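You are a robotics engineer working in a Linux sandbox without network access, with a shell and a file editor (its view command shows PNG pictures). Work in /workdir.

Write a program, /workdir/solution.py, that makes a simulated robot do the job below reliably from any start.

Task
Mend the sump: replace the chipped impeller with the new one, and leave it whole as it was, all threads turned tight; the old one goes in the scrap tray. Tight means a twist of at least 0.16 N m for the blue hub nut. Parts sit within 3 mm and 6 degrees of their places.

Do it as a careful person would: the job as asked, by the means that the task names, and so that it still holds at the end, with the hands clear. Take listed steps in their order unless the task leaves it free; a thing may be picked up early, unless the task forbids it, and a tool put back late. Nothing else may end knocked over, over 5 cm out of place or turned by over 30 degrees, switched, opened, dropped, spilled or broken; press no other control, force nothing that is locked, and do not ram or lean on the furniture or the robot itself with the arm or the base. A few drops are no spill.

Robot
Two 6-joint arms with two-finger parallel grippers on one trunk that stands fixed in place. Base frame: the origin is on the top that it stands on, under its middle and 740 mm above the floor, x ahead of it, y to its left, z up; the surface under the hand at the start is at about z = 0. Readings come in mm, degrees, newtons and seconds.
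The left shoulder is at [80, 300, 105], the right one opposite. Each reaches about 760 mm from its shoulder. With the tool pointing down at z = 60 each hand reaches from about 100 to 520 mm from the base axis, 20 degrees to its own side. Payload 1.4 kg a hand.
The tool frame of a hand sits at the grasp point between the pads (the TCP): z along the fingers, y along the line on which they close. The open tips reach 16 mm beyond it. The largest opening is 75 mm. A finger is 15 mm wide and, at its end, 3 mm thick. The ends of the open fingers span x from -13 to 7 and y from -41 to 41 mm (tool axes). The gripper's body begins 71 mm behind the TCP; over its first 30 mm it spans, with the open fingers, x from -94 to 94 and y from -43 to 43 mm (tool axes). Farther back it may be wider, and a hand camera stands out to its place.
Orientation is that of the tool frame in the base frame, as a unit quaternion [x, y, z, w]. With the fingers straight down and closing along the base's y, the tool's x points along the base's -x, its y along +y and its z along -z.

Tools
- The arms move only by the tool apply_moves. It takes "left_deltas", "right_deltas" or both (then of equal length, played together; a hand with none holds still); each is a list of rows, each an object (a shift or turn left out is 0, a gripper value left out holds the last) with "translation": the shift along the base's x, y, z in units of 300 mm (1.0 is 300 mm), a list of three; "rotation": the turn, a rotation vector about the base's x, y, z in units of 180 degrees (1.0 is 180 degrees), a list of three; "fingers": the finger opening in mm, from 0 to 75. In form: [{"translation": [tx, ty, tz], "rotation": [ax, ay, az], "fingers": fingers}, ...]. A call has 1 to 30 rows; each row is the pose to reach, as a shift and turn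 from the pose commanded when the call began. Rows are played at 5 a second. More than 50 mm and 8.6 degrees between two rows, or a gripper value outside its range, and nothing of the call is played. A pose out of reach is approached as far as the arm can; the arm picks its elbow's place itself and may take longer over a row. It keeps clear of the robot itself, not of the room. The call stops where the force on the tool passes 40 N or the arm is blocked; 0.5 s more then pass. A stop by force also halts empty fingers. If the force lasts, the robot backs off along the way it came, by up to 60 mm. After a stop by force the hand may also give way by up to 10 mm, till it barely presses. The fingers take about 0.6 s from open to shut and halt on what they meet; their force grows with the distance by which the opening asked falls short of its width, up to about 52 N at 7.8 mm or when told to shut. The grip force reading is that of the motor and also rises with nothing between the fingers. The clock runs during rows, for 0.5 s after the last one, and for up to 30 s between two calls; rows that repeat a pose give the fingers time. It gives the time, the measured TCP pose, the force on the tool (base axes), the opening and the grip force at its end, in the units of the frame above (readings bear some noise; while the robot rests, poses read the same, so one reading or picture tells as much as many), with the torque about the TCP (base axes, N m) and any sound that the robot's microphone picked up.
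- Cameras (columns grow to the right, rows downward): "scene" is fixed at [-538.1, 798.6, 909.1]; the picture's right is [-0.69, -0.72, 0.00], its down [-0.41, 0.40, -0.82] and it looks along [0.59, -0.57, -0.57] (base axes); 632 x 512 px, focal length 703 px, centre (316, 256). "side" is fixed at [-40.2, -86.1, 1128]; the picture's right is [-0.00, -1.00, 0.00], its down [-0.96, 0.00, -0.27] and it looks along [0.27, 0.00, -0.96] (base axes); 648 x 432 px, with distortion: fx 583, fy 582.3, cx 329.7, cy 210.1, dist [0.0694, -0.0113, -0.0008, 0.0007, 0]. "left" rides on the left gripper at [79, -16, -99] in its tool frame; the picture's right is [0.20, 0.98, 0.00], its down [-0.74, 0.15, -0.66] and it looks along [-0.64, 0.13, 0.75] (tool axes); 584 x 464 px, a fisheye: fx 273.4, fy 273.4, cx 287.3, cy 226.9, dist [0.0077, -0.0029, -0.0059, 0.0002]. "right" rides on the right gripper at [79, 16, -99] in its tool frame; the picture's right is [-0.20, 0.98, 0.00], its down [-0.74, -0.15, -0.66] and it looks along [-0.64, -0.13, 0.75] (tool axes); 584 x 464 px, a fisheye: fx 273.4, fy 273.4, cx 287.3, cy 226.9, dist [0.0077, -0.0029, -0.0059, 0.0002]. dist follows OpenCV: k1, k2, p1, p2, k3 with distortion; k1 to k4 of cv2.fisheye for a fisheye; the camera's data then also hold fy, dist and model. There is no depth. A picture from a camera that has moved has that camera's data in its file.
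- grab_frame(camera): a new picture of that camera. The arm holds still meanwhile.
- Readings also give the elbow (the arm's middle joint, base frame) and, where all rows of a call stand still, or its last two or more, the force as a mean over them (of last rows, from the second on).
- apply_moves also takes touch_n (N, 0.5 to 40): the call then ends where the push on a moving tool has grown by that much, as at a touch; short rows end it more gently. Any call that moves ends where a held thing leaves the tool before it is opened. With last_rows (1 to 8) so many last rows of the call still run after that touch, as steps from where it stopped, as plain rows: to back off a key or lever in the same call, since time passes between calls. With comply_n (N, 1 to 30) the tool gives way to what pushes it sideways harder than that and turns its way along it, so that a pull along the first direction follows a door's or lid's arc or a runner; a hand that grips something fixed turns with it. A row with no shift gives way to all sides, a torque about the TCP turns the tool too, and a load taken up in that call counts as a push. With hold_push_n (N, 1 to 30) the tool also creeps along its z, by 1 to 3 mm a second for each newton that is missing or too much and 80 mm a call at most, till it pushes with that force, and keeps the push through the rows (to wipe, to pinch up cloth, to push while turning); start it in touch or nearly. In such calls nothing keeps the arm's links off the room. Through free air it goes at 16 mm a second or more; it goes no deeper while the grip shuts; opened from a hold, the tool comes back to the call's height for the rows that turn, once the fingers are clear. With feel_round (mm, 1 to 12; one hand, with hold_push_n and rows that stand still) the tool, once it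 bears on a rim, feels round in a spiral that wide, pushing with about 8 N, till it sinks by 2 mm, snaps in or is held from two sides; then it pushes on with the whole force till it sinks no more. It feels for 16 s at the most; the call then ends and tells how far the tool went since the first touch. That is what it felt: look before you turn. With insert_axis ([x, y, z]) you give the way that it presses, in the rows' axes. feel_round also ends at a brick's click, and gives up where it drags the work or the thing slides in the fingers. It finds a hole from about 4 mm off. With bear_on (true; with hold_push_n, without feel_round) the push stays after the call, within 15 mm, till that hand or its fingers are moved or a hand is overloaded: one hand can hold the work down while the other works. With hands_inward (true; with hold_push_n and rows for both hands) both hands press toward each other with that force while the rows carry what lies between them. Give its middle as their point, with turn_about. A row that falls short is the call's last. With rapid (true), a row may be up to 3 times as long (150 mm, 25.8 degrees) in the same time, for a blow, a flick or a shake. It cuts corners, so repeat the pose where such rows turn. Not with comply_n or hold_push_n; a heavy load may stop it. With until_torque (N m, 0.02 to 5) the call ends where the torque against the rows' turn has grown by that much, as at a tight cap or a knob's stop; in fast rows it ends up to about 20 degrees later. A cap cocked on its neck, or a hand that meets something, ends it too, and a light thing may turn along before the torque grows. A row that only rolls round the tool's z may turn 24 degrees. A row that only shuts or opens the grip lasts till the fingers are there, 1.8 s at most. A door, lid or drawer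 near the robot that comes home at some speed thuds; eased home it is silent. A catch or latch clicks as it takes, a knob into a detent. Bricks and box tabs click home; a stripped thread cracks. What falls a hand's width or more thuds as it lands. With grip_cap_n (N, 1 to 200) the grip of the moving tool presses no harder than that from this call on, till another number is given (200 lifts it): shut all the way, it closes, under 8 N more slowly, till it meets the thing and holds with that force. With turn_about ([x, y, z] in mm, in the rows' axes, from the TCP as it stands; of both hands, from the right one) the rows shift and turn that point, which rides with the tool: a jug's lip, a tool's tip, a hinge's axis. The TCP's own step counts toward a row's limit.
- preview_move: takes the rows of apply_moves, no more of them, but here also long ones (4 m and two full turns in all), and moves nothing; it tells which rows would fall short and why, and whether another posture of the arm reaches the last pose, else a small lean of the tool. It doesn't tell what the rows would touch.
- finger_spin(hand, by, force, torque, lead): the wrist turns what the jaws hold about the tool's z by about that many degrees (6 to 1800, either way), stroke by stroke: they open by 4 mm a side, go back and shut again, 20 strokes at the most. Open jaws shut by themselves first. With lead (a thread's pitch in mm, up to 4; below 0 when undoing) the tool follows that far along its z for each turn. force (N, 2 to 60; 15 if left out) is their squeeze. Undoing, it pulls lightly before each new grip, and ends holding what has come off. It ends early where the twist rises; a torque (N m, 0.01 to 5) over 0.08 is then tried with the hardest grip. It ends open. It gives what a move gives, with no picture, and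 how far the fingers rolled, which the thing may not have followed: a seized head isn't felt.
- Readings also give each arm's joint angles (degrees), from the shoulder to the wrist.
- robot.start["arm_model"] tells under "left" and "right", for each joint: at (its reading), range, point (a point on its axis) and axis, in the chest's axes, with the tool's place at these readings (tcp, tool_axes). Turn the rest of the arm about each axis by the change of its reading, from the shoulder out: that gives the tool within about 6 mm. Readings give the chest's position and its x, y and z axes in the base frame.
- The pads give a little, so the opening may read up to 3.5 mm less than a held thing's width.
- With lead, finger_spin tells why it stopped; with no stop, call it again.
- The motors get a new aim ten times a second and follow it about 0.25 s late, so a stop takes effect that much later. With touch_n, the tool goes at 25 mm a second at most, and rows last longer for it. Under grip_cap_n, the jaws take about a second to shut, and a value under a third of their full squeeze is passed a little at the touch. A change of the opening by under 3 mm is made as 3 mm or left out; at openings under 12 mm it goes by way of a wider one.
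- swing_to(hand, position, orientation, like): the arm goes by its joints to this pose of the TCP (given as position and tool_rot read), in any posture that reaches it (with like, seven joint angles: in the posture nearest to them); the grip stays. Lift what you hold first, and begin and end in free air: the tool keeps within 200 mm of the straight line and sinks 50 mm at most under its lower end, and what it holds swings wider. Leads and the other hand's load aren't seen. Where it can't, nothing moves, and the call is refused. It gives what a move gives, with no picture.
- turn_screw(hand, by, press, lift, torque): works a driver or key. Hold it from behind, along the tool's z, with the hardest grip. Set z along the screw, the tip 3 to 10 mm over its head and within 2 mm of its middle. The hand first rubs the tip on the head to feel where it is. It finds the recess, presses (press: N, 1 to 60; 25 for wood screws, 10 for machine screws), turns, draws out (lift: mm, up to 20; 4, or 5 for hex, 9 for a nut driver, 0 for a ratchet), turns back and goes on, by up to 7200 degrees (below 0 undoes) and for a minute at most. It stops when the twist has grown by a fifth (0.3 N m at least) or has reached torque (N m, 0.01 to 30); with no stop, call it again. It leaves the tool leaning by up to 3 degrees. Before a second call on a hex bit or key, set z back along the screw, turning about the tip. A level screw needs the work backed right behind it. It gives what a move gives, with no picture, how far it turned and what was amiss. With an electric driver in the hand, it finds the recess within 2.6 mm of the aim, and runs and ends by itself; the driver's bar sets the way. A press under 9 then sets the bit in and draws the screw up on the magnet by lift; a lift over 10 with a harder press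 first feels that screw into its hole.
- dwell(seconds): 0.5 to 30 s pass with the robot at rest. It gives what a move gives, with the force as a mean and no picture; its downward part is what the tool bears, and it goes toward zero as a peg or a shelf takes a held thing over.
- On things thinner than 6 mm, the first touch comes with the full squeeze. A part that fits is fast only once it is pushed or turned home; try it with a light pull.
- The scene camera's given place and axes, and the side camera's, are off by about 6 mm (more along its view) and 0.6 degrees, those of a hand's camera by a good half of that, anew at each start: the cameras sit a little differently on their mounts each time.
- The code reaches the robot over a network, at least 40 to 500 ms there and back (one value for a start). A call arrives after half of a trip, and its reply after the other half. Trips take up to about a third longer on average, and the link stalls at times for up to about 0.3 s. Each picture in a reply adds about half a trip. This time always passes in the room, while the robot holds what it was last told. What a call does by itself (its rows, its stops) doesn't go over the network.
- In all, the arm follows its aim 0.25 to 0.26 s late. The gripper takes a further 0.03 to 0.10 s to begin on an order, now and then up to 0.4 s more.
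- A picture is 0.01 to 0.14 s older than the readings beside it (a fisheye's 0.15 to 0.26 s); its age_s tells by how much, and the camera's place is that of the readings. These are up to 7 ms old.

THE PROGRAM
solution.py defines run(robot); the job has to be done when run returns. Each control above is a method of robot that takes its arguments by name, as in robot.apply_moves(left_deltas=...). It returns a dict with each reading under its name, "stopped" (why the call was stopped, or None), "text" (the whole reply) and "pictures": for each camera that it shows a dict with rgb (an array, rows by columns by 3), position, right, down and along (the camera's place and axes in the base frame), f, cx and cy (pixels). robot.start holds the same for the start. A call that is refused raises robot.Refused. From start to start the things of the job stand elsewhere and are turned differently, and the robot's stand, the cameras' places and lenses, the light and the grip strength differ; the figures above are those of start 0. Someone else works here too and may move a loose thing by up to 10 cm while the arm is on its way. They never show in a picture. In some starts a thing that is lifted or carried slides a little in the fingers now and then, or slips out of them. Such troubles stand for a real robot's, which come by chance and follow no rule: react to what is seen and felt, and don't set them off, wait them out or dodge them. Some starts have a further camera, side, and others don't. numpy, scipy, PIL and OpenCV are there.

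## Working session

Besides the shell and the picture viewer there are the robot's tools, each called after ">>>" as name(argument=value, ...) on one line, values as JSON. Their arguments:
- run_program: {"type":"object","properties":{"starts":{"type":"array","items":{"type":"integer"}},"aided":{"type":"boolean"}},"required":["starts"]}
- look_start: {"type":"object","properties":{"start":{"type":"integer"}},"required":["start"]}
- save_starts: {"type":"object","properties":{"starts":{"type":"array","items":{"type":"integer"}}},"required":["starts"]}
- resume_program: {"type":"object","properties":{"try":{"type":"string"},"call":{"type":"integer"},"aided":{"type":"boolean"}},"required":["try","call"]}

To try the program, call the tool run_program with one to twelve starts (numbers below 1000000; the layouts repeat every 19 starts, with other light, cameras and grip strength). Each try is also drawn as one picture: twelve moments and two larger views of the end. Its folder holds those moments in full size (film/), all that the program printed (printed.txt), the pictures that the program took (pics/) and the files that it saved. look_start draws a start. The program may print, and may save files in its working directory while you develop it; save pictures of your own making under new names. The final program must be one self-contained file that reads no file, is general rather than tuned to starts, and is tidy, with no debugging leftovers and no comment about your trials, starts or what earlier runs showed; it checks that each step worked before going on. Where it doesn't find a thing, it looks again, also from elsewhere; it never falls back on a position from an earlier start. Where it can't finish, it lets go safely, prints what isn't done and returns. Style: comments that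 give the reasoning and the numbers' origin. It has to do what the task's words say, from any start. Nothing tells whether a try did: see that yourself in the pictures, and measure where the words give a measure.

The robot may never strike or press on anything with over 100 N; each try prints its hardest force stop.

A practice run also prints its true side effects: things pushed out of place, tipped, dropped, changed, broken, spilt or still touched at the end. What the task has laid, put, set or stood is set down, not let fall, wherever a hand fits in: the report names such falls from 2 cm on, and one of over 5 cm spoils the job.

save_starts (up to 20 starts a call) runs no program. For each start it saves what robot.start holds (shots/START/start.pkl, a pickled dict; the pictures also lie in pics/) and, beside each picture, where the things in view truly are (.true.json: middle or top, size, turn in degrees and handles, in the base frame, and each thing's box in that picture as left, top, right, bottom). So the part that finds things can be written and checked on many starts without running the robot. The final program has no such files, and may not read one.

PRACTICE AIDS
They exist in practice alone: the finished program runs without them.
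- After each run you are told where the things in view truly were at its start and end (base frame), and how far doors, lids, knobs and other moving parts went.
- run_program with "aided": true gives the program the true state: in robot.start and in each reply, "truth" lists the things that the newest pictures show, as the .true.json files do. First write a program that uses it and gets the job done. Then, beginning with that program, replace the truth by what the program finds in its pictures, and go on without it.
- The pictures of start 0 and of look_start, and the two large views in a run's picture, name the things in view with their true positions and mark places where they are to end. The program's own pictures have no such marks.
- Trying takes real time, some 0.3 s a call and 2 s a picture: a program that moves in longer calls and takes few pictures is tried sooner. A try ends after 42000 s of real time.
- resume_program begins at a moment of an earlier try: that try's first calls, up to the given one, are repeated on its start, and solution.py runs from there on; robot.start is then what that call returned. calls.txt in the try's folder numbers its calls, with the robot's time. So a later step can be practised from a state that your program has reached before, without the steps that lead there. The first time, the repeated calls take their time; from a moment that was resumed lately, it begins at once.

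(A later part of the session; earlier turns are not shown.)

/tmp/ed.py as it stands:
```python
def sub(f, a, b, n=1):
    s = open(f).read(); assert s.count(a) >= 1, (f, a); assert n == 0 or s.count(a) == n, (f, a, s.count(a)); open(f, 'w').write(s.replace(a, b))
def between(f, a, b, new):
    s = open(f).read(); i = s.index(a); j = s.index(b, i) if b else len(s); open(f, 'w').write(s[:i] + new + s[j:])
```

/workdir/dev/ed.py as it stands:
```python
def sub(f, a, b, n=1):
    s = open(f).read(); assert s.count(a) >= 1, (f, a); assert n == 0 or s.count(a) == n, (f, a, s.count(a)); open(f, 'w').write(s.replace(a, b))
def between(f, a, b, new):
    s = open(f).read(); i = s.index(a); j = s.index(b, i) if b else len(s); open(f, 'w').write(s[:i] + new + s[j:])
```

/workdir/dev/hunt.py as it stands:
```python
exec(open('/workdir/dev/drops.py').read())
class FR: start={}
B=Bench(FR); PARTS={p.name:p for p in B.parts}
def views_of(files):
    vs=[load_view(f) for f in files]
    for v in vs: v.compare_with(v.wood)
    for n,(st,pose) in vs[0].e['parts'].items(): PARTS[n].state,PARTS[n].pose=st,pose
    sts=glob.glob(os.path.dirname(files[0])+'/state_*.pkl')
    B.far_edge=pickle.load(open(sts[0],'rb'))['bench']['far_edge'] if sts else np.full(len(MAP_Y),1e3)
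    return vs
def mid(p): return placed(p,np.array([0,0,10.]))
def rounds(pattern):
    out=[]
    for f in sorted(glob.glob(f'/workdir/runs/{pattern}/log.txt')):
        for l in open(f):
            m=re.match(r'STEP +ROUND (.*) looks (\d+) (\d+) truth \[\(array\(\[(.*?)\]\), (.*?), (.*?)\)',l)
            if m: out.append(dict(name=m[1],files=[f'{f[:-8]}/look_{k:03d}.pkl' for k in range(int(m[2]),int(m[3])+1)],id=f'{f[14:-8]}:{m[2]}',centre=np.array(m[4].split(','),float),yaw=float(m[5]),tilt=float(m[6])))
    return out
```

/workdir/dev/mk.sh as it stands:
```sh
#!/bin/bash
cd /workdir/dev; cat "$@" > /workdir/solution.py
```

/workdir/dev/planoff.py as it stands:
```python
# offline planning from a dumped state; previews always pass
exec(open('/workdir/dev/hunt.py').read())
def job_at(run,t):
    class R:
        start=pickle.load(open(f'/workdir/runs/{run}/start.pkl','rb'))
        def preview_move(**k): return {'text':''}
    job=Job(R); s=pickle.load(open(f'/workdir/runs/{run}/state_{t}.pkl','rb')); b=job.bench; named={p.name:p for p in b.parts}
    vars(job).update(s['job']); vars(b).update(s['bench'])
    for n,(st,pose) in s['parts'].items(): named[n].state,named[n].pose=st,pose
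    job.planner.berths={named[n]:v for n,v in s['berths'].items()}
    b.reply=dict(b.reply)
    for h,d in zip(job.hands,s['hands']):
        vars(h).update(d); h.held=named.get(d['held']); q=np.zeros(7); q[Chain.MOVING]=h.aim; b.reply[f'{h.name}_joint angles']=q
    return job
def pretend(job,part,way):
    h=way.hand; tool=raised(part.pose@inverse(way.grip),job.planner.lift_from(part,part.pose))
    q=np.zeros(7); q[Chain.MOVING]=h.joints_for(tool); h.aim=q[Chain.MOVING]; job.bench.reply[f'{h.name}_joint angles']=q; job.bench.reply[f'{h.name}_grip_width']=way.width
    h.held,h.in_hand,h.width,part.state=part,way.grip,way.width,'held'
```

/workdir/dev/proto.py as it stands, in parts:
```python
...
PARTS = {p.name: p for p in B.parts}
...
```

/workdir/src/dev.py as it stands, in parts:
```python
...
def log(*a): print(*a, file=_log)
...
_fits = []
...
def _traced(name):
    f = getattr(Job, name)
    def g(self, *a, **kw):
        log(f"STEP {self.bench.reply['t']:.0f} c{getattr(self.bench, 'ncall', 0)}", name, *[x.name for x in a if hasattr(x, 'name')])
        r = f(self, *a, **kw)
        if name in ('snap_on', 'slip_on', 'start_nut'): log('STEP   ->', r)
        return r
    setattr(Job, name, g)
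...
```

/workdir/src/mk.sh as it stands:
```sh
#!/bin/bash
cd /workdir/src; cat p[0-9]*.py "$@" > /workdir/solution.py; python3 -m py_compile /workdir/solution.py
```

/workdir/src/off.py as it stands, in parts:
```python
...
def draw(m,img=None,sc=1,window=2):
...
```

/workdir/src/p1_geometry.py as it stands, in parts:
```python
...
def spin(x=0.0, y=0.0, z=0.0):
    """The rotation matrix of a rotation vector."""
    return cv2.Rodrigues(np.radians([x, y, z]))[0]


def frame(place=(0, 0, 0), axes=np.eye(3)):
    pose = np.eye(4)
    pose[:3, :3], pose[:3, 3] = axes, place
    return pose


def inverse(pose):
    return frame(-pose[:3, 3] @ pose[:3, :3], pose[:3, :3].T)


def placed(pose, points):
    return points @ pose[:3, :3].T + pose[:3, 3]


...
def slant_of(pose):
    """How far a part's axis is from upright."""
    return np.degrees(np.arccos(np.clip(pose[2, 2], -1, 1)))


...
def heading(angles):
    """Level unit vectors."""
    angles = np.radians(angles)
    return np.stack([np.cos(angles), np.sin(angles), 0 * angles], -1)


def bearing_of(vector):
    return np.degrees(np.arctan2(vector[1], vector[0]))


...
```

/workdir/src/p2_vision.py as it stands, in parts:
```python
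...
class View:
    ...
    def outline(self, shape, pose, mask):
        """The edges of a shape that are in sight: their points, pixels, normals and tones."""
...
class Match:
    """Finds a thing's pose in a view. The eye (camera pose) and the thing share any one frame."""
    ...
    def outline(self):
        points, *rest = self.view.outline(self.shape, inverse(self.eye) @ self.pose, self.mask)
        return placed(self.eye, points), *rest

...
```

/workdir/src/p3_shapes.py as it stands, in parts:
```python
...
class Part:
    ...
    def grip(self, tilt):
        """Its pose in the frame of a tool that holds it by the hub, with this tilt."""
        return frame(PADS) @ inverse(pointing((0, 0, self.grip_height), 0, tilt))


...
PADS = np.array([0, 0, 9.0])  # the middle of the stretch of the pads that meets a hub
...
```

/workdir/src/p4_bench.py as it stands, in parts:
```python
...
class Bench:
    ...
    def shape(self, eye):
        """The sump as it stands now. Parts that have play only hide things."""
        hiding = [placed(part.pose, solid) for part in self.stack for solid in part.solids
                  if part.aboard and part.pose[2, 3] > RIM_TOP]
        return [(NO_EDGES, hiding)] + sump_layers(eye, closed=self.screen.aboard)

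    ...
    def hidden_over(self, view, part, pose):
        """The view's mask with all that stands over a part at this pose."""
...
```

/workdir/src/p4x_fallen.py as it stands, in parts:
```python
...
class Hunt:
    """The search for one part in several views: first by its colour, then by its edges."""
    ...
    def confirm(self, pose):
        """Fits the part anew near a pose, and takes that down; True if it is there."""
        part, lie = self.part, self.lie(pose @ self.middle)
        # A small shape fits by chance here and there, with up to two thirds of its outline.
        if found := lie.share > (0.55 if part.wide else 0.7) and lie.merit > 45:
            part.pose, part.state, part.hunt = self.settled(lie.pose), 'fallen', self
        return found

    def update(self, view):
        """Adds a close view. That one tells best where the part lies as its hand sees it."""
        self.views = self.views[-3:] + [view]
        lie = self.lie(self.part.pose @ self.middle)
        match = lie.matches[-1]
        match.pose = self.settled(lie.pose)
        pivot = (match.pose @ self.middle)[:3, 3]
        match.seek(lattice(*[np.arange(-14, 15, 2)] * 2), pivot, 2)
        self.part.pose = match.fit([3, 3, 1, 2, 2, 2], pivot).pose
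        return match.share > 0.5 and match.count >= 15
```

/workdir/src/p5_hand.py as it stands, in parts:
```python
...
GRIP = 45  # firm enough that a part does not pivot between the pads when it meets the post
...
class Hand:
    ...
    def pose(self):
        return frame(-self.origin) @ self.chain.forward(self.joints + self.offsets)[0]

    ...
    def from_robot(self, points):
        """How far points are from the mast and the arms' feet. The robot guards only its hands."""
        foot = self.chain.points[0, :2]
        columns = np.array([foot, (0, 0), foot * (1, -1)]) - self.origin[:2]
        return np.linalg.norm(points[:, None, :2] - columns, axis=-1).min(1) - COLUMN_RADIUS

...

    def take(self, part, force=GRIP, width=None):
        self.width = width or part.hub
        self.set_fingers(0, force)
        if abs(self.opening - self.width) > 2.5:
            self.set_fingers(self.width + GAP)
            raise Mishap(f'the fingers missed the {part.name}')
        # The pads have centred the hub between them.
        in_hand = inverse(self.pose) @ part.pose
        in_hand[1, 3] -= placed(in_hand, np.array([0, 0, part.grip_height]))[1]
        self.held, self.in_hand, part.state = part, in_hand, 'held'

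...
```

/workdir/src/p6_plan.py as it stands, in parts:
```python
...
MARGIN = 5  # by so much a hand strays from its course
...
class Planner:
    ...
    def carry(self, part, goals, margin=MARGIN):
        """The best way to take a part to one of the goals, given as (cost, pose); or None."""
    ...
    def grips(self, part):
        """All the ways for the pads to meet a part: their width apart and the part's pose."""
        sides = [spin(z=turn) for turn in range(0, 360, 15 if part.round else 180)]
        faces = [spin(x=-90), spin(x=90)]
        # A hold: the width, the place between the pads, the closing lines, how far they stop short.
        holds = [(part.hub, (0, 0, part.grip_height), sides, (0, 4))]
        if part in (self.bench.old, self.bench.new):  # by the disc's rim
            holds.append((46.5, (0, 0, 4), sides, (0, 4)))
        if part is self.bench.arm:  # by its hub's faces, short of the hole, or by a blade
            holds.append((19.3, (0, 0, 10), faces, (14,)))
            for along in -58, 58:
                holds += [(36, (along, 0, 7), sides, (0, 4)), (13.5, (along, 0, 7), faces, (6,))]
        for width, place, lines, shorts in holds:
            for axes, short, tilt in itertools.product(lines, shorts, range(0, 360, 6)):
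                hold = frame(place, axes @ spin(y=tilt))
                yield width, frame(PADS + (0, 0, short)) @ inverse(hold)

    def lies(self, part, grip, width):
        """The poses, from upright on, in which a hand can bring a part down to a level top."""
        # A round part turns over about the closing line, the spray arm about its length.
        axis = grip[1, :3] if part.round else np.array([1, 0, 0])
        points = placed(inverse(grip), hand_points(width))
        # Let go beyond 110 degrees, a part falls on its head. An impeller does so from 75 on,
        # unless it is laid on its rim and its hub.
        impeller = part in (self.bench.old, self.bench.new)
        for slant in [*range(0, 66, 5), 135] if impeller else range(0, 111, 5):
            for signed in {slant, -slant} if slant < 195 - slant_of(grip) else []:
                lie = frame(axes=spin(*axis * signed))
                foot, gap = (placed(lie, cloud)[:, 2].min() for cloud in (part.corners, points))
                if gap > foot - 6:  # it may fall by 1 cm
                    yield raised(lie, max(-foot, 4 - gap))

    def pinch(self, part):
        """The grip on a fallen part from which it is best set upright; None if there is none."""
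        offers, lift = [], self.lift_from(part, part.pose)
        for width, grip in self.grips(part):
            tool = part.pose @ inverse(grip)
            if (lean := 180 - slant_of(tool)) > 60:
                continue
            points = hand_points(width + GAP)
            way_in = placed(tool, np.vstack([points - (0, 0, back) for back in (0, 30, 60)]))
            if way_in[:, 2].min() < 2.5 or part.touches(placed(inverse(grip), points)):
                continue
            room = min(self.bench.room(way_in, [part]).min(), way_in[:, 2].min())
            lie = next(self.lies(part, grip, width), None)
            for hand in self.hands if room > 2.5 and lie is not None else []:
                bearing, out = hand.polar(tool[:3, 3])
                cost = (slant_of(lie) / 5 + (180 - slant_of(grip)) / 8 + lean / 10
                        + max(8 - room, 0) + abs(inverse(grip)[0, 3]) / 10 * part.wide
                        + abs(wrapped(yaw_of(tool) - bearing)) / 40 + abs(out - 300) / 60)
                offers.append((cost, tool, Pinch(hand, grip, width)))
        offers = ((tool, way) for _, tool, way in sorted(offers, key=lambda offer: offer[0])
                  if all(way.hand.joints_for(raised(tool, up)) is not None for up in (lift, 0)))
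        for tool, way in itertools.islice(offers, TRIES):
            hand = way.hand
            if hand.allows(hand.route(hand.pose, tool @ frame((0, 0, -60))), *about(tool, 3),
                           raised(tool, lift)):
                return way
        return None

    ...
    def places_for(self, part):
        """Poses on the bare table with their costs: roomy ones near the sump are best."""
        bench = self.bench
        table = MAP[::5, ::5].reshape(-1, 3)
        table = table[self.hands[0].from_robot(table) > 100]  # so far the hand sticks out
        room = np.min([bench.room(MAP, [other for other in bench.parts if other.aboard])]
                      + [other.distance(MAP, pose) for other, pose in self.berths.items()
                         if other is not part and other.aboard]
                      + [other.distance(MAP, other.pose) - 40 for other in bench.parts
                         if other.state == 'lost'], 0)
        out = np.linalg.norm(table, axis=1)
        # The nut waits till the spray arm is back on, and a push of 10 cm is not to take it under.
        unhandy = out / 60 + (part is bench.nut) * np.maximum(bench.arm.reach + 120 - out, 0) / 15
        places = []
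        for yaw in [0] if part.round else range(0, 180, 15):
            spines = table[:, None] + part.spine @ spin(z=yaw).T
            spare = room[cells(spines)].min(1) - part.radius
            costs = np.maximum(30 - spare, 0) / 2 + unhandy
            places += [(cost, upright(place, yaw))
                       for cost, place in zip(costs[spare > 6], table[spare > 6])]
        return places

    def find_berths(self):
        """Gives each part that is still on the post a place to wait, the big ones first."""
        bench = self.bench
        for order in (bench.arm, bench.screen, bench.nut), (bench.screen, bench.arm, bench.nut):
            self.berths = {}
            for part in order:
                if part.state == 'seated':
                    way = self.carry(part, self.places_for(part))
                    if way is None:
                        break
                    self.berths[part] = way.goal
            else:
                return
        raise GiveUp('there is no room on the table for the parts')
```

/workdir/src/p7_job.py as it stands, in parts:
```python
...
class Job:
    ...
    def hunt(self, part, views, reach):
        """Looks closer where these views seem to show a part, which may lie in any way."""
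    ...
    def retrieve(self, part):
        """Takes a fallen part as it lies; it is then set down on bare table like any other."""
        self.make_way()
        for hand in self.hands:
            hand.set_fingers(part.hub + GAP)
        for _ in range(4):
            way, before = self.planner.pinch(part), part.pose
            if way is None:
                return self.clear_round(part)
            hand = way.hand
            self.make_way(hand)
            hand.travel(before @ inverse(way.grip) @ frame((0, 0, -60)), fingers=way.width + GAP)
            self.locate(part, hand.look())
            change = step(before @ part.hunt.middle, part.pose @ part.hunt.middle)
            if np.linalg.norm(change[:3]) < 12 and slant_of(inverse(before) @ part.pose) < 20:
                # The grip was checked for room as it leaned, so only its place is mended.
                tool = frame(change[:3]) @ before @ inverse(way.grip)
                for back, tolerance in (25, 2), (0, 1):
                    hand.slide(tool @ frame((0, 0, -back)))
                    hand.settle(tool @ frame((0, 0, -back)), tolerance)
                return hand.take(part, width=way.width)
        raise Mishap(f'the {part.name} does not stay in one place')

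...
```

```bash
cd /workdir/src; grep -h "set_fingers<take<retrieve" ../runs/04[23]_*/log.txt | cut -c1-150 | awk '{print $0}' | sed 's/F \[.*\] w/ w/' | head -40
python3 - <<'EOF'
exec(open('/workdir/dev/ed.py').read())
sub('p6_plan.py', """        if part in (self.bench.old, self.bench.new):  # by the disc's rim
            holds.append((46.5, (0, 0, 4), sides, (0, 4)))
""", """        if part in (self.bench.old, self.bench.new):  # by the rim; friction bears a skew of 30
            lines = [side @ spin(x=skew) for side in sides for skew in (0, -12, 12, -24, 24)]
            holds.append((46, (0, 0, 4), lines, (0, 4)))
""")
sub('p6_plan.py', "axis = grip[1, :3] if part.round else np.array([1, 0, 0])", "axis = heading(bearing_of(grip[1]) if part.round else 0)")
EOF
cd ..; python3 dev/tubcover.py 40 | grep -v "^0 \[" 
```

```text
581 l set_fingers<take<retrieve [   4.8 -129.8   31.6] yaw -66 tilt 10.5  w 46.8 
678 l set_fingers<take<retrieve [156.4  81.8  27.5] yaw -33 tilt 35.8  w 46.8 
599 r set_fingers<take<retrieve [ 14.1 -84.9  88.6] yaw 41 tilt 7.1  w 46.4 
721 l set_fingers<take<retrieve [166.   49.8  27.3] yaw -75 tilt 36.1  w 14.8 
986 r set_fingers<take<retrieve [-21.9 118.6  40.1] yaw 89 tilt 8.8  w 14.4 
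1281 r set_fingers<take<retrieve [  67.  -395.4   32. ] yaw -49 tilt 9.4  w 37.2 
1574 l set_fingers<take<retrieve [-23.3 208.1  20.3] yaw 16 tilt 24.7  w 42.6 
397 l set_fingers<take<retrieve [ -1.1   0.4 117.4] yaw -94 tilt 1.1  w 41.0 
673 l set_fingers<take<retrieve [ 40.6 -28.1  73.1] yaw -24 tilt 29.5  w 46.6 
946 l set_fingers<take<retrieve [164.3  82.7  26.3] yaw -82 tilt 42.6  w 46.6 
554 l set_fingers<take<retrieve [-134.9   39.2   80.6] yaw -30 tilt 25.6  w 41.4 
1165 r set_fingers<take<retrieve [ 36.  -48.1  94.5] yaw 10 tilt 3.0  w 32.8 
729 r set_fingers<take<retrieve [  19.2 -127.4   27.4] yaw 80 tilt 35.5  w 46.8 
996 l set_fingers<take<retrieve [119.6 133.8  34.5] yaw -15 tilt 9.1  w 36.4 
497 l set_fingers<take<retrieve [139.9 105.   17.7] yaw -58 tilt 29.9  w 41.7 
765 l set_fingers<take<retrieve [-156.6   79.7   46.2] yaw -52 tilt 3.4  w 14.4 
585 l set_fingers<take<retrieve [48.4 -9.5 76.4] yaw -117 tilt 1.5  w 14.4 
910 l set_fingers<take<retrieve [-37.  -33.1  74.6] yaw -40 tilt 2.8  w 14.4 
598 r set_fingers<take<retrieve [  4.6 -84.9  89. ] yaw 41 tilt 4.1  w 46.0 
399 l set_fingers<take<retrieve [ -3.1   8.6 133.2] yaw -87 tilt 21.2  w 41.0 
680 l set_fingers<take<retrieve [ 30.8 -21.7  71.1] yaw -51 tilt 1.4  w 14.6 
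907 l set_fingers<take<retrieve [122.   92.   61.2] yaw -24 tilt 28.7  w 37.0 
1166 l set_fingers<take<retrieve [231.9 291.   27.8] yaw 100 tilt 42.6  w 32.4 
739 r set_fingers<take<retrieve [   3.9 -120.3   30.3] yaw 93 tilt 36.6  w 45.0 
835 r set_fingers<take<retrieve [  -9.2 -187.4   30.3] yaw 29 tilt 25.6  w 46.4 
1104 l set_fingers<take<retrieve [127.1 143.4  35.6] yaw -23 tilt 9.2  w 37.4 
618 l set_fingers<take<retrieve [282.8 452.   22.4] yaw 0 tilt 10.9  w 37.1 
138 [-40. -31.  60.] r 50 axis rel -38 ('left', 46, 106, 'lean', 32) 9.4s
180 [ 39. -40.  56.] r 56 axis rel 165 ('left', 46, 153, 'lean', 27) 10.7s
138 [ 45. -29.  60.] r 53 axis rel 20 ('left', 46, 142, 'lean', 13) 9.5s
138 [47. 17. 60.] r 49 axis rel -178 ('left', 46, 108, 'lean', 31) 9.0s
138 [-33. -33.  60.] r 46 axis rel 71 ('left', 46, 155, 'lean', 17) 9.0s
180 [  3. -46.  56.] r 46 axis rel -17 ('left', 46, 168, 'lean', 12) 10.7s
180 [ 30. -41.  56.] r 51 axis rel -76 ('left', 46, 162, 'lean', 18) 10.8s
138 [46. 31. 60.] r 56 axis rel 93 ('left', 46, 138, 'lean', 25) 9.8s
138 [ 29. -30.  60.] r 42 axis rel 4 ('right', 46, 108, 'lean', 31) 9.9s
138 [37. 22. 60.] r 43 axis rel -176 ('left', 46, 106, 'lean', 32) 9.4s
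180 [-53.  13.  56.] r 54 axis rel 17 ('left', 46, 174, 'lean', 6) 10.6s
180 [-53.  17.  56.] r 56 axis rel 150 ('left', 46, 180, 'lean', 0) 9.7s
138 [-41.  16.  60.] r 44 axis rel -178 ('right', 46, 108, 'lean', 31) 8.7s
180 [54.  2. 56.] r 54 axis rel 17 ('left', 46, 158, 'lean', 22) 10.2s
138 [-41.  -1.  60.] r 41 axis rel -136 ('left', 46, 128, 'lean', 12) 8.9s
138 [-39. -18.  60.] r 43 axis rel -99 ('left', 46, 122, 'lean', 26) 8.8s
138 [-53.  -2.  60.] r 53 axis rel -42 ('left', 46, 106, 'lean', 32) 8.5s
138 [42. -4. 60.] r 42 axis rel 14 ('left', 46, 142, 'lean', 4) 8.6s
138 [  6. -44.  60.] r 45 axis rel 92 ('left', 46, 138, 'lean', 17) 8.3s
138 [-50. -15.  60.] r 53 axis rel 123 ('left', 46, 138, 'lean', 13) 8.6s
138 [-37. -44.  60.] r 58 axis rel 9 ('left', 46, 138, 'lean', 10) 8.5s
180 [-45.  33.  56.] r 56 axis rel -121 ('left', 46, 167, 'lean', 13) 10.1s
138 [-43.  30.  60.] r 52 axis rel -93 ('left', 46, 153, 'lean', 16) 8.8s
138 [ 39. -29.  60.] r 48 axis rel 172 ('left', 46, 108, 'lean', 30) 9.1s
138 [-52. -15.  60.] r 54 axis rel -122 ('left', 46, 142, 'lean', 8) 9.1s
180 [ 51. -10.  56.] r 52 axis rel 17 ('left', 46, 158, 'lean', 22) 10.2s
138 [-26. -32.  60.] r 41 axis rel -52 ('left', 46, 84, 'lean', 54) 9.0s
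180 [ 28. -23.  56.] r 37 axis rel -161 ('left', 46, 156, 'lean', 24) 10.6s
138 [-47.  -9.  60.] r 48 axis rel -88 ('right', 46, 153, 'lean', 15) 9.1s
138 [ 23. -21.  60.] r 32 axis rel 171 ('left', 46, 108, 'lean', 31) 9.2s
180 [-37. -42.  56.] r 56 axis rel 67 ('left', 46, 168, 'lean', 12) 10.2s
0 1.0
138 1.0
180 1.0
```

```bash
cd /workdir/src; python3 - <<'EOF'
exec(open('/workdir/dev/ed.py').read())
sub('p6_plan.py', """                        + max(8 - room, 0) + abs(inverse(grip)[0, 3]) / 10 * part.wide
""", """                        + max(8 - room, 0) + askew
""")
sub('p6_plan.py', """            lie = next(self.lies(part, grip, width), None)
            for hand in self.hands if room > 2.5 and lie is not None else []:
""", """            if room < 2.5 or (lie := next(self.lies(part, grip, width), None)) is None:
                continue
            askew = 20 * abs(grip[1, 2]) if part.round else abs(inverse(grip)[0, 3]) / 10
            for hand in self.hands:
""")
sub('p5_hand.py', """    def take(self, part, force=GRIP, width=None):
        self.width = width or part.hub
""", """    def take(self, part, force=GRIP, pinch=None):
        self.width, grip = (pinch.width, pinch.grip) if pinch else (part.hub, part.grip(0))
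""")
sub('p5_hand.py', """        # The pads have centred the hub between them.
        in_hand = inverse(self.pose) @ part.pose
        in_hand[1, 3] -= placed(in_hand, np.array([0, 0, part.grip_height]))[1]
""", """        in_hand = inverse(self.pose) @ part.pose
        in_hand[1, 3] -= placed(in_hand @ inverse(grip), PADS)[1]  # the pads have centred it
""")
sub('p7_job.py', "hand.take(part, width=way.width)", "hand.take(part, pinch=way)")
sub('p6_plan.py', """        table = table[self.hands[0].from_robot(table) > 100]  # so far the hand sticks out
""", """        # The hand sticks out by 100 mm. What looks like wood behind the robot may be the floor.
        table = table[(self.hands[0].from_robot(table) > 100)
                      & (table[:, 0] + self.hands[0].origin[0] > 40)]
""")
EOF
cd ..; cat dev/st.sh; grep -n "STEP\|LOOK" runs/043_start10/log.txt | sed -n '/ROUND new impeller looks 50/,+22p' | cut -c1-220
```

```text
#!/bin/bash
# dev/st.sh RUN [first [count]]: the STEP lines from the first drop or slip on
grep '^STEP' /workdir/runs/$1/log.txt | sed -n '/DROP\|!!!!/,$p' | sed 's/^STEP *//; s/  */ /g; s/\[ /[/g; s/\.\([] ,]\)/\1/g; s/array//g; s/Mishap //' | tail -n +${2:-1} | head -${3:-40} | cut -c1-210
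383:STEP   ROUND new impeller looks 50 52 truth [(array([  4., 103.,  16.]), 74.0, 12)]
384:STEP   guesses ['126 0.96 [  4. 104.  14.] sl 15', '36 0.43 [108. -44.  44.] sl 149', '28 0.46 [-83. 299.  20.] sl 55']
386:  LOOK 53 l True shape:0.95/220 d[-0.5 -0.1  0.9 -0.  -0.1 -0.1] S [211.2 -92.9  -2.2] 
388:  LOOK 54 l True shape:0.96/226 d[-0.7  0.5  0.8 -0.1  0.2  0.2] S [212.4 -93.1  -3.6] 
390:  LOOK 55 l True shape:0.91/175 d[-1.9  0.5  0.2 -0.2  0.2 -0.1] S [211.9 -91.4  -3.9] 
391:STEP   ROUND new impeller looks 53 55 truth [(array([  4., 103.,  16.]), 74.0, 12)]
392:STEP   confirm (np.True_, '[  3. 103.  15.] sl 12')
394:STEP 850 c340 retrieve new impeller
398:STEP   pinch right w 14.8 phi 6
400:  LOOK 56 r True shape:0.96/110 d[-1.1  0.6  2.6  0.5  0.2  0.1] S [235.4 -86.7   3.3] 
401:STEP   update (np.False_, '[  3. 103.  14.] sl 10', [(array([  4., 103.,  16.]), 74.0, 12)])
402:STEP 873 !!!! Mishap the new impeller is not where it was
403:STEP 873 c345 search new impeller
407:  LOOK 57 l True shape:0.95/224 d[-1.2  0.   0.1  0.   0.  -0.2] S [211.3 -92.2  -2.6] 
409:  LOOK 58 l True shape:0.95/224 d[ 0.  -0.2  0.2 -0.1  0.1  0.1] S [212.  -93.1  -3.2] 
411:  LOOK 59 l True shape:0.89/174 d[-0.4  0.8 -0.6 -0.1  0.1  0. ] S [211.2 -91.4  -4.3] 
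412:STEP   ROUND new impeller looks 57 59 truth [(array([  4., 103.,  16.]), 74.0, 12)]
413:STEP   guesses ['123 0.97 [  3. 104.  15.] sl 13', '121 0.96 [  3. 104.  15.] sl 14', '33 0.42 [167. -51.  66.] sl 68']
415:  LOOK 60 l True shape:0.94/221 d[-1.   1.1 -0.1  0.1  0.1 -0. ] S [211.4 -91.7  -2.6] 
417:  LOOK 61 l True shape:0.96/225 d[ 1.  -1.7  1.1 -0.3 -0.1  0.1] S [211.5 -93.7  -2.1] 
419:  LOOK 62 l True shape:0.90/171 d[-0.3  0.5 -0.1 -0.1  0.1  0. ] S [210.7 -91.8  -4.7] 
420:STEP   ROUND new impeller looks 60 62 truth [(array([  4., 103.,  16.]), 74.0, 12)]
421:STEP   confirm (np.True_, '[  3. 104.  15.] sl 13')
```

```bash
cd /workdir; cat src/p2_vision.py
```

```text
# ---------------------------------------------------------------------------------------------
# Seeing: known shapes are laid over the edges in a hand camera's picture
# ---------------------------------------------------------------------------------------------
# A shape is a function that takes the eye's place in the thing's own frame and gives its layers,
# from the top down. A layer is (edges, solids). Each row of edges holds a point, its tangent, its
# outward direction and the mix of red, green and blue that rises outward across it. Solids are
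# convex clouds of points, which hide the layers under them.

DARK = np.array([1, 1, 1]) / 3  # the tones of things, by what sets them off from their ground
BRIGHT = -DARK
BLUE = np.array([1, 0, -1])
BROWN = np.array([-0.5, 0, 1.2])  # it is darker than wood, and less blue than grey
WHITE = np.array([0, 0, -1])  # white and light grey differ most from wood in their blue
SLATE = np.array([1, 0, 0])  # dark grey differs most from wood in its red
RED = np.array([0, 1, 0])  # and red in its green
NO_EDGES = np.zeros((0, 12))


def line(start, end, outward, tone, count):
    start, end = np.array(start, float), np.array(end, float)
    points = start + (end - start) * (np.arange(count)[:, None] + 0.5) / count
    rest = np.r_[(end - start) / np.linalg.norm(end - start), outward, tone]
    return np.hstack([points, np.tile(rest, (count, 1))])


def arc(radius, z, tone, count, centre=(0, 0), first=0, last=360):
    angles = first + (last - first) * (np.arange(count) + 0.5) / count
    return np.hstack([heading(angles) * radius + [*centre, z], heading(angles + 90),
                      heading(angles), np.tile(tone, (count, 1))])


def drum(radius, low, high, tone, count, eye, centre=(0, 0)):
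    """The outline of an upright cylinder: the far half of its top, the near half of its foot."""
    near = bearing_of(eye[:2] - centre)
    half = np.degrees(np.arccos(radius / max(np.hypot(*(eye[:2] - centre)), radius)))
    edges = [arc(radius, high, tone, count // 2, centre, near + half, near + 360 - half),
             arc(radius, low, tone, count // 2, centre, near - half, near + half)]
    for side in heading(np.array([near - half, near + half])):
        edges.append(line(side * radius + [*centre, low], side * radius + [*centre, high],
                          side, tone, 1 + int(count * (high - low) / (9 * radius))))
    return np.vstack(edges)


def tube(radius, z, thickness, side, count, eye):
    """The outer (side 1) or inner (side -1) outline of a dark, level O-ring."""
    edges = arc(radius, z, DARK, count)
    outward = np.cross(edges[:, 3:6], eye - edges[:, :3])
    edges[:, 6:9] = side * outward / np.linalg.norm(outward, axis=1, keepdims=True)
    edges[:, :3] += thickness / 2 * edges[:, 6:9]
    return edges


def rings(*sizes, centre=(0, 0)):
    """A round solid from (radius, height) pairs."""
    return np.vstack([heading(np.arange(0, 360, 15)) * r + [*centre, z] for r, z in sizes])


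def sample(image, pixels):
    pixels = np.float32(pixels)
    return cv2.remap(image, pixels[..., 0], pixels[..., 1], cv2.INTER_LINEAR,
                     borderMode=cv2.BORDER_REPLICATE)


class View:
    """A picture from a hand's fisheye camera. Points are given in the camera's own frame."""

    def __init__(self, picture):
        self.image = cv2.GaussianBlur(np.float32(picture['rgb']), (0, 0), 0.7)
        self.focal = np.array([picture['f'], picture.get('fy', picture['f'])])
        self.middle = np.array([picture['cx'], picture['cy']])
        self.bend = np.r_[picture['dist'][3::-1], 1]
        # The lens's image circle ends a little beyond the picture's sides; outside it is black.
        rows, columns = np.indices(self.image.shape[:2])
        off_middle = np.hypot(columns - self.middle[0], rows - self.middle[1])
        self.blind = np.uint8(off_middle > 0.49 * columns.shape[1])
        self.blind[:4] = self.blind[-4:] = 1

    def compare_with(self, wood):
        """Gives each pixel's warmth, tint and light, as logarithms, against the table's wood.

        The cameras' colour casts differ, so colours mean something only beside the wood's. Its
        own warmth drifts by 0.1 with the light's sheen, so that is taken from the wood nearby.
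        """
        red, green, blue = np.moveaxis(np.log((self.image + 4) / np.float32(wood)), -1, 0)
        warmth, tint, light = (cv2.GaussianBlur(shade, (0, 0), 1) for shade in (
            red - blue, green - (red + blue) / 2, (red + green + blue) / 3))
        plain = (self.mask == 0) & (np.abs(tint) < 0.08) & (light > -0.7)
        drift = 0
        for _ in range(3):
            wooden = np.float32(plain & (warmth - drift > -0.07) & (warmth - drift < 0.2))
            total, share = (cv2.blur(cv2.blur(layer, (99, 99)), (99, 99))
                            for layer in (wooden * warmth, wooden))
            drift = total / (share + 0.01)
        self.shades = np.dstack([warmth - drift, tint, light])

    def pixels(self, points):
        off_axis = np.hypot(points[..., 0], points[..., 1]) + 1e-9
        angle = np.arctan2(off_axis, points[..., 2])
        reach = angle * np.polyval(self.bend, np.minimum(angle ** 2, 2)) / off_axis
        return points[..., :2] * reach[..., None] * self.focal + self.middle

    def covered(self, mask, solids, pose):
        """The mask with these solids drawn in, and a seam of 3 pixels for blur and error."""
        mask = mask.copy()
        for solid in solids:
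            hull = cv2.convexHull(np.int32(np.round(self.pixels(placed(pose, solid)))))
            cv2.fillConvexPoly(mask, hull, 1)
            cv2.polylines(mask, [hull], True, 1, 6)
        return mask

    def outline(self, shape, pose, mask):
        """The edges of a shape that are in sight: their points, pixels, normals and tones."""
        shown = []
        for edges, solids in shape(inverse(pose)[:3, 3]):
            if len(edges):
                pixels = self.pixels(placed(pose, edges[:, :3]))
                shown.append(edges[sample(mask, pixels[None])[0] == 0])
            mask = self.covered(mask, solids, pose)
        edges = np.vstack(shown)
        points = placed(pose, edges[:, :3])
        pixels = self.pixels(points)
        along, outward = (self.pixels(points + 0.2 * edges[:, k:k + 3] @ pose[:3, :3].T) - pixels
                          for k in (3, 6))
        normals = along[:, ::-1] * [1, -1]
        normals *= (np.sign((normals * outward).sum(1)) / (np.hypot(*along.T) + 1e-9))[:, None]
        return points, pixels, normals, edges[:, 9:]

    def edge_offsets(self, pixels, normals, tones, window):
        """How far along its normal each edge truly lies, and its contrast over one pixel."""
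        offsets = np.arange(-window - 1, window + 1.1, 0.5)
        track = pixels[:, None] + offsets[:, None] * normals[:, None]
        aside = normals[:, None, ::-1] * [1, -1]
        colours = sum(sample(self.image, track + k * aside) for k in (-1, 0, 1)) / 3
        profile = (colours * tones[:, None]).sum(2)
        rise = profile[:, 2:] - profile[:, :-2]
        before, peak, after = rise[:, :-2], rise[:, 1:-1], rise[:, 2:]
        contrast = peak / (colours[:, 2:-2].mean(2) + 8) * ((peak > before) & (peak >= after))
        # Among clear edges the nearest one wins, not the strongest.
        merit = np.minimum(contrast, 0.2) * np.exp(-0.5 * (offsets[2:-2] / window) ** 2)
        best = np.arange(len(merit)), merit.argmax(1)
        curve = np.minimum((before - 2 * peak + after)[best], -1e-6)
        return offsets[2:-2][best[1]] + 0.25 * (before - after)[best] / curve, contrast[best]


class Match:
    """Finds a thing's pose in a view. The eye (camera pose) and the thing share any one frame."""

    def __init__(self, view, eye, shape, pose, mask):
        self.view, self.eye, self.shape, self.pose, self.mask = view, eye, shape, pose, mask
        self.share, self.count, self.weight = 0.0, 0, np.zeros((6, 6))

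    @property
    def good(self):
        return self.share > 0.65 and self.count >= 20

    def outline(self):
        points, *rest = self.view.outline(self.shape, inverse(self.eye) @ self.pose, self.mask)
        return placed(self.eye, points), *rest

    def merits(self, steps, pivot, span):
        """How well the edges, span pixels wide, show after each of these steps."""
        points, _, normals, tones = self.outline()
        if len(points) < 8:
            return -1e-3 * np.abs(steps).sum(1)  # with nothing in sight, it had best stay put
        thinned = slice(None, None, 1 + len(points) // 150)
        points, normals, tones = points[thinned], normals[thinned], tones[thinned]
        turning = np.cross(np.radians(steps[:, None, 3:]), points - pivot)
        pixels = self.view.pixels(placed(inverse(self.eye), points + steps[:, None, :3] + turning))
        inner, outer = (sample(self.view.image, pixels + k * span * normals) for k in (-1, 1))
        contrast = ((outer - inner) * tones).sum(2) / ((outer + inner).mean(2) / 2 + 8)
        return (np.clip(contrast, -0.3, 0.5) * (sample(self.mask, pixels) == 0)).sum(1)

    def seek(self, steps, pivot, span):
        """Takes the best of the steps; what a step leaves out of its six numbers is 0."""
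        steps = np.pad(steps, ((0, 0), (0, 6 - steps.shape[1])))
        self.pose = stepped(self.pose, steps[self.merits(steps, pivot, span).argmax()], pivot)
        return self

    def fit(self, spread, pivot, windows=(5, 3, 2, 2)):
        """Pulls the outline onto the edges, within ever narrower windows of pixels.

        spread tells how far each of a step's six numbers may be off beforehand. Afterwards count
        edge points, that share of those in sight, lie within a pixel of an edge, and weight is
        the inverse covariance that the picture alone gives for a step about the pivot.
        """
        first, total, prior = self.pose, np.zeros(6), np.diag(1.0 / np.square(spread))
        for window in windows:
            points, pixels, normals, tones = self.outline()
            if len(points) < 8:
                self.share, self.count = 0.0, 0
                break
            offsets, contrast = self.view.edge_offsets(pixels, normals, tones, window)
            clear = contrast > 0.035
            nudged = self.view.pixels(placed(inverse(self.eye), points + 0.1 * np.eye(3)[:, None]))
            slope = ((nudged - pixels) * normals).sum(2).T / 0.1
            slope = np.hstack([slope, np.radians(np.cross(points - pivot - total[:3], slope))])
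            change = np.zeros(6)
            for tolerance in np.array([0.6, 0.35, 0.25, 0.25]) * window:
                # An edge is good to a quarter of a pixel, but neighbours err alike: all the
                # points together count as no more than 40.
                trust = clear / (1 + ((offsets - slope @ change) / tolerance) ** 2) ** 2
                trust *= min(1, 40 / max(clear.sum(), 1)) / 0.25 ** 2
                self.weight = slope.T @ (slope * trust[:, None])
                change = np.linalg.solve(self.weight + prior,
                                         slope.T @ (trust * offsets) - prior @ total)
            total += change
            self.pose = stepped(first, total, pivot)
            agrees = clear & (np.abs(offsets - slope @ change) < 1)
            self.share, self.count = agrees.mean(), agrees.sum()
        return self
```

```bash
cd /workdir; cat > /tmp/u.py <<'EOF'
exec(open('/workdir/dev/hunt.py').read())
vs=views_of([f'/workdir/runs/043_start10/look_{k:03d}.pkl' for k in (53,54,55,56)])
p=PARTS['new impeller']; h=Hunt(B,p,vs[:3]); print(h.confirm(frame((3,103,5))), mid(p.pose))
v=vs[3]; mask=B.hidden_over(v,p,p.pose@h.middle); m=Match(v,v.eye,h.shape,p.pose,mask); print(len(m.outline()[0]), len(h.shape(placed(inverse(p.pose),v.eye[:3,3]))[0][0]))
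print(h.update(v))
cv2.imwrite('/tmp/m.png',draw(m))
EOF
python3 /tmp/u.py
```

```text
True [  3.1  103.29  14.86]
11 50
False
```

View /tmp/m.png

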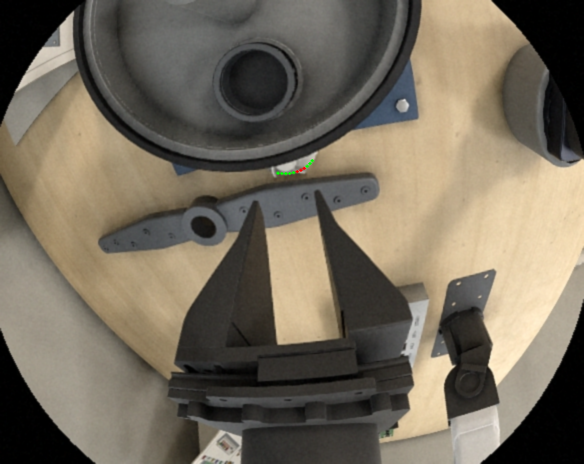

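```bash
cd /workdir/src; python3 - <<'EOF'
exec(open('/workdir/dev/ed.py').read())
sub('p4x_fallen.py', """        self.views = self.views[-3:] + [view]
        lie = self.lie(self.part.pose @ self.middle)
""", """        mask = self.bench.hidden_over(view, self.part, self.part.pose @ self.middle)
        if len(Match(view, view.eye, self.shape, self.part.pose, mask).outline()[0]) < 25:
            return True  # the sump hides it from here, so the other views' fit stands
        self.views = self.views[-3:] + [view]
        lie = self.lie(self.part.pose @ self.middle)
""")
EOF
cd ..; python3 /tmp/u.py
cat > /tmp/b.py <<'EOF'
exec(open('/workdir/dev/planoff.py').read())
job=job_at('045_start606',46); t=time.time()
job.planner.find_berths(); print({p.name:v[:3,3] for p,v in job.planner.berths.items()}, time.time()-t)
EOF
python3 /tmp/b.py; ls -d runs/03[2-9]_* runs/04[0-3]_* | wc -l; ls runs/032_start101/state* | head -3
```

```text
True [  3.1  103.29  14.86]
11 50
True
{'spray arm': array([ 90., 150.,   0.]), 'filter screen': array([120., 285.,   0.]), 'hub nut': array([ 105., -210.,    0.])} 1.9573609828948975
101
runs/032_start101/state_360.pkl
runs/032_start101/state_399.pkl
runs/032_start101/state_44.pkl
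```

```bash
cd /workdir; grep "PLAN\|refused" runs/045_start606/log.txt | cut -c1-150 | awk '/no route/{n++; if(n%25!=1) next} {print}' | head -40; for f in runs/03[23]_*/log.txt runs/04[23]_*/log.txt; do echo -n "$(sed -n '1,/take_off/p' $f | grep -c refused) "; done
```

```text
  PLAN spray arm left from [ 0.  0. 94.] to [ 90. 150.   0.] yaws -90 -0 tilt 3 cpu 0.2
  PLAN filter screen left from [ 0.  0. 72.] to [120. 285.   0.] yaws 45 0 tilt 0 cpu 0.3
  refused right (array([-375., -105.,   16.]), 'yaw 135 tilt 3') no route
  refused right (array([-375., -135.,   16.]), 'yaw 150 tilt 3') no route
  refused right (array([-405., -135.,   16.]), 'yaw 165 tilt 3') no route
  refused right (array([  0.,  -0., 131.]), 'yaw 165 tilt 3') 
  refused right (array([-375., -105.,   16.]), 'yaw 90 tilt 3') no route
  PLAN hub nut None
  PLAN filter screen left from [ 0.  0. 72.] to [120. 225.   0.] yaws 45 -15 tilt 0 cpu 0.4
  PLAN spray arm right from [ 0.  0. 94.] to [ -30. -150.    0.] yaws 90 0 tilt 3 cpu 0.2
  refused right (array([-375., -105.,   16.]), 'yaw 135 tilt 3') no route
  refused right (array([-375., -135.,   16.]), 'yaw 150 tilt 3') no route
  refused right (array([-405., -135.,   16.]), 'yaw 165 tilt 3') no route
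  refused right (array([  0.,  -0., 131.]), 'yaw 165 tilt 3') 
  refused right (array([-375., -105.,   16.]), 'yaw 90 tilt 3') no route
  PLAN hub nut None
0 0 0 0 0 0 0 0 0 0 0 0 0 0 0 0 0 0 0 0 0 0 0 0 35 26 0 55 1 22 23 0 32 26 0 38 55 21 23 
```

```bash
cd /workdir/src; python3 - <<'EOF'
exec(open('/workdir/dev/ed.py').read())
sub('p6_plan.py', """        for order in (bench.arm, bench.screen, bench.nut), (bench.screen, bench.arm, bench.nut):
""", """        orders = itertools.permutations((bench.arm, bench.screen, bench.nut))
        for margin, order in itertools.product((MARGIN, 0), orders):
""")
sub('p6_plan.py', "way = self.carry(part, self.places_for(part))\n", "way = self.carry(part, self.places_for(part), margin)\n")
sub('p6_plan.py', "a place to wait, the big ones first.", "a place to wait; big ones choose first.")
EOF
cat > d_607.py <<'EOF'

# ---- dev: resume 044_start607 just after its slip
RESUME = ('045_start607', 450)
_restore0 = _restore
def _restore(job, run, t):
    _restore0(job, run, t); job.bench.old.state = 'lost'
    for h in job.hands: h.aim, h.lag = h.joints, np.zeros(6)
def _said(cls, name, say):
    f = getattr(cls, name)
    def g(self, *a):
        n = len(_fits); r = f(self, *a); del _fits[n:]; log('STEP  ', name, say(self, r)); return r
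    setattr(cls, name, g)
def _pose(p): return f'{placed(p, np.array([0, 0, 10.])).round()} sl {slant_of(p):.0f}'
_said(Hunt, 'guesses', lambda h, r: [f'{l.merit:.0f} {l.share:.2f} {_pose(l.pose)}' for l in r[:3]])
_said(Hunt, 'confirm', lambda h, r: (r, _pose(h.part.pose)))
_said(Hunt, 'update', lambda h, r: (r, _pose(h.part.pose)))
_said(Planner, 'pinch', lambda p, w: w and f'{w.hand.name} w {w.width} phi {180 - slant_of(w.grip):.0f} skew {np.degrees(np.arcsin(w.grip[1, 2])):.0f}')
_said(Planner, 'drop_off', lambda p, g: _pose(g))
_traced('retrieve'); _traced('clear_round')
EOF
./mk.sh dev.py d_607.py; awk 'length>100{print FILENAME": "FNR}' p*.py
```

```text
(no output)
```

>>> resume_program(try="044_start607", call=266)

```text
start 607: the program ran to its end; ended at 693 s after 125 calls; force stops 0; side effects: none; picture: runs/046_start607/film.png
truly, at the start (base frame, mm): new impeller middle [287.0, 244.0, 11.0], turned -105.0 degrees; filter screen middle [283.0, 110.0, 83.0], turned -90.0 degrees; spare spray arm middle [283.0, 110.0, 104.0], turned -90.0 degrees; blue hub nut middle [283.0, 110.0, 125.0], turned -90.0 degrees; scrap tray top [300.0, -169.0, 4.0], turned 83.0 degrees; scrap tray middle [300.0, -169.0, 13.0], turned -97.0 degrees; sump leaflet middle [549.0, -135.0, 133.0], turned -88.0 degrees; white key cap middle [348.0, 500.0, 14.0], turned -95.0 degrees; purple key cap middle [348.0, 560.0, 14.0], turned -85.0 degrees; panel fascia middle [233.0, 525.0, 21.0], turned -92.0 degrees; thumb nut middle [418.0, 590.0, 8.0], turned -90.0 degrees; red key cap middle [348.0, 620.0, 14.0], turned -100.0 degrees; grey bonnet middle [173.0, -550.0, 30.0], turned -90.0 degrees; thumb nut middle [418.0, 660.0, 8.0], turned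 -90.0 degrees; green key cap middle [348.0, 680.0, 14.0], turned -80.0 degrees
truly, at the end (base frame, mm): new impeller middle [287.0, 244.0, 11.0], turned -105.0 degrees; debris cup middle [283.0, 156.0, 57.0], turned -90.0 degrees; filter screen middle [133.0, -99.0, 11.0], turned -120.0 degrees; spare spray arm middle [341.0, 321.0, 10.0], turned 0.0 degrees; blue hub nut middle [343.0, 395.0, 10.0], turned 18.0 degrees; chipped impeller middle [118.0, 110.0, 11.0], turned 36.0 degrees; scrap tray top [300.0, -169.0, 4.0], turned 83.0 degrees; panel fascia middle [233.0, 525.0, 21.0], turned -92.0 degrees; white key cap middle [348.0, 500.0, 14.0], turned -95.0 degrees; scrap tray middle [300.0, -169.0, 13.0], turned -97.0 degrees; grey bonnet middle [173.0, -550.0, 30.0], turned -90.0 degrees; purple key cap middle [348.0, 560.0, 14.0], turned -85.0 degrees; steel plunger middle [83.0, -568.0, 25.0], turned -90.0 degrees; red key cap middle [348.0, 620.0, 14.0], turned -100.0 degrees; thumb nut middle [418.0, 590.0, 8.0], turned -90.0 degrees; grey bonnet middle [173.0, -635.0, 30.0], turned -90.0 degrees
That went wrong: a place is beyond the left hand.
That went wrong: a place is beyond the left hand.
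That went wrong: a place is beyond the left hand.
That went wrong: a place is beyond the left hand.
That went wrong: a place is beyond the left hand.
That went wrong: a place is beyond the left hand.
That went wrong: a place is beyond the left hand.
That went wrong: a place is beyond the left hand.
That went wrong: a place is beyond the left hand.
That went wrong: a place is beyond the left hand.
That went wrong: a place is beyond the left hand.
That went wrong: a place is beyond the left hand.
That went wrong: a place is beyond the left hand.
That went wrong: a place is beyond the left hand.
That went wrong: a place is beyond the left hand.
Not in its place, or not fast: chipped impeller, new impeller, filter screen, spray arm, hub nut
```

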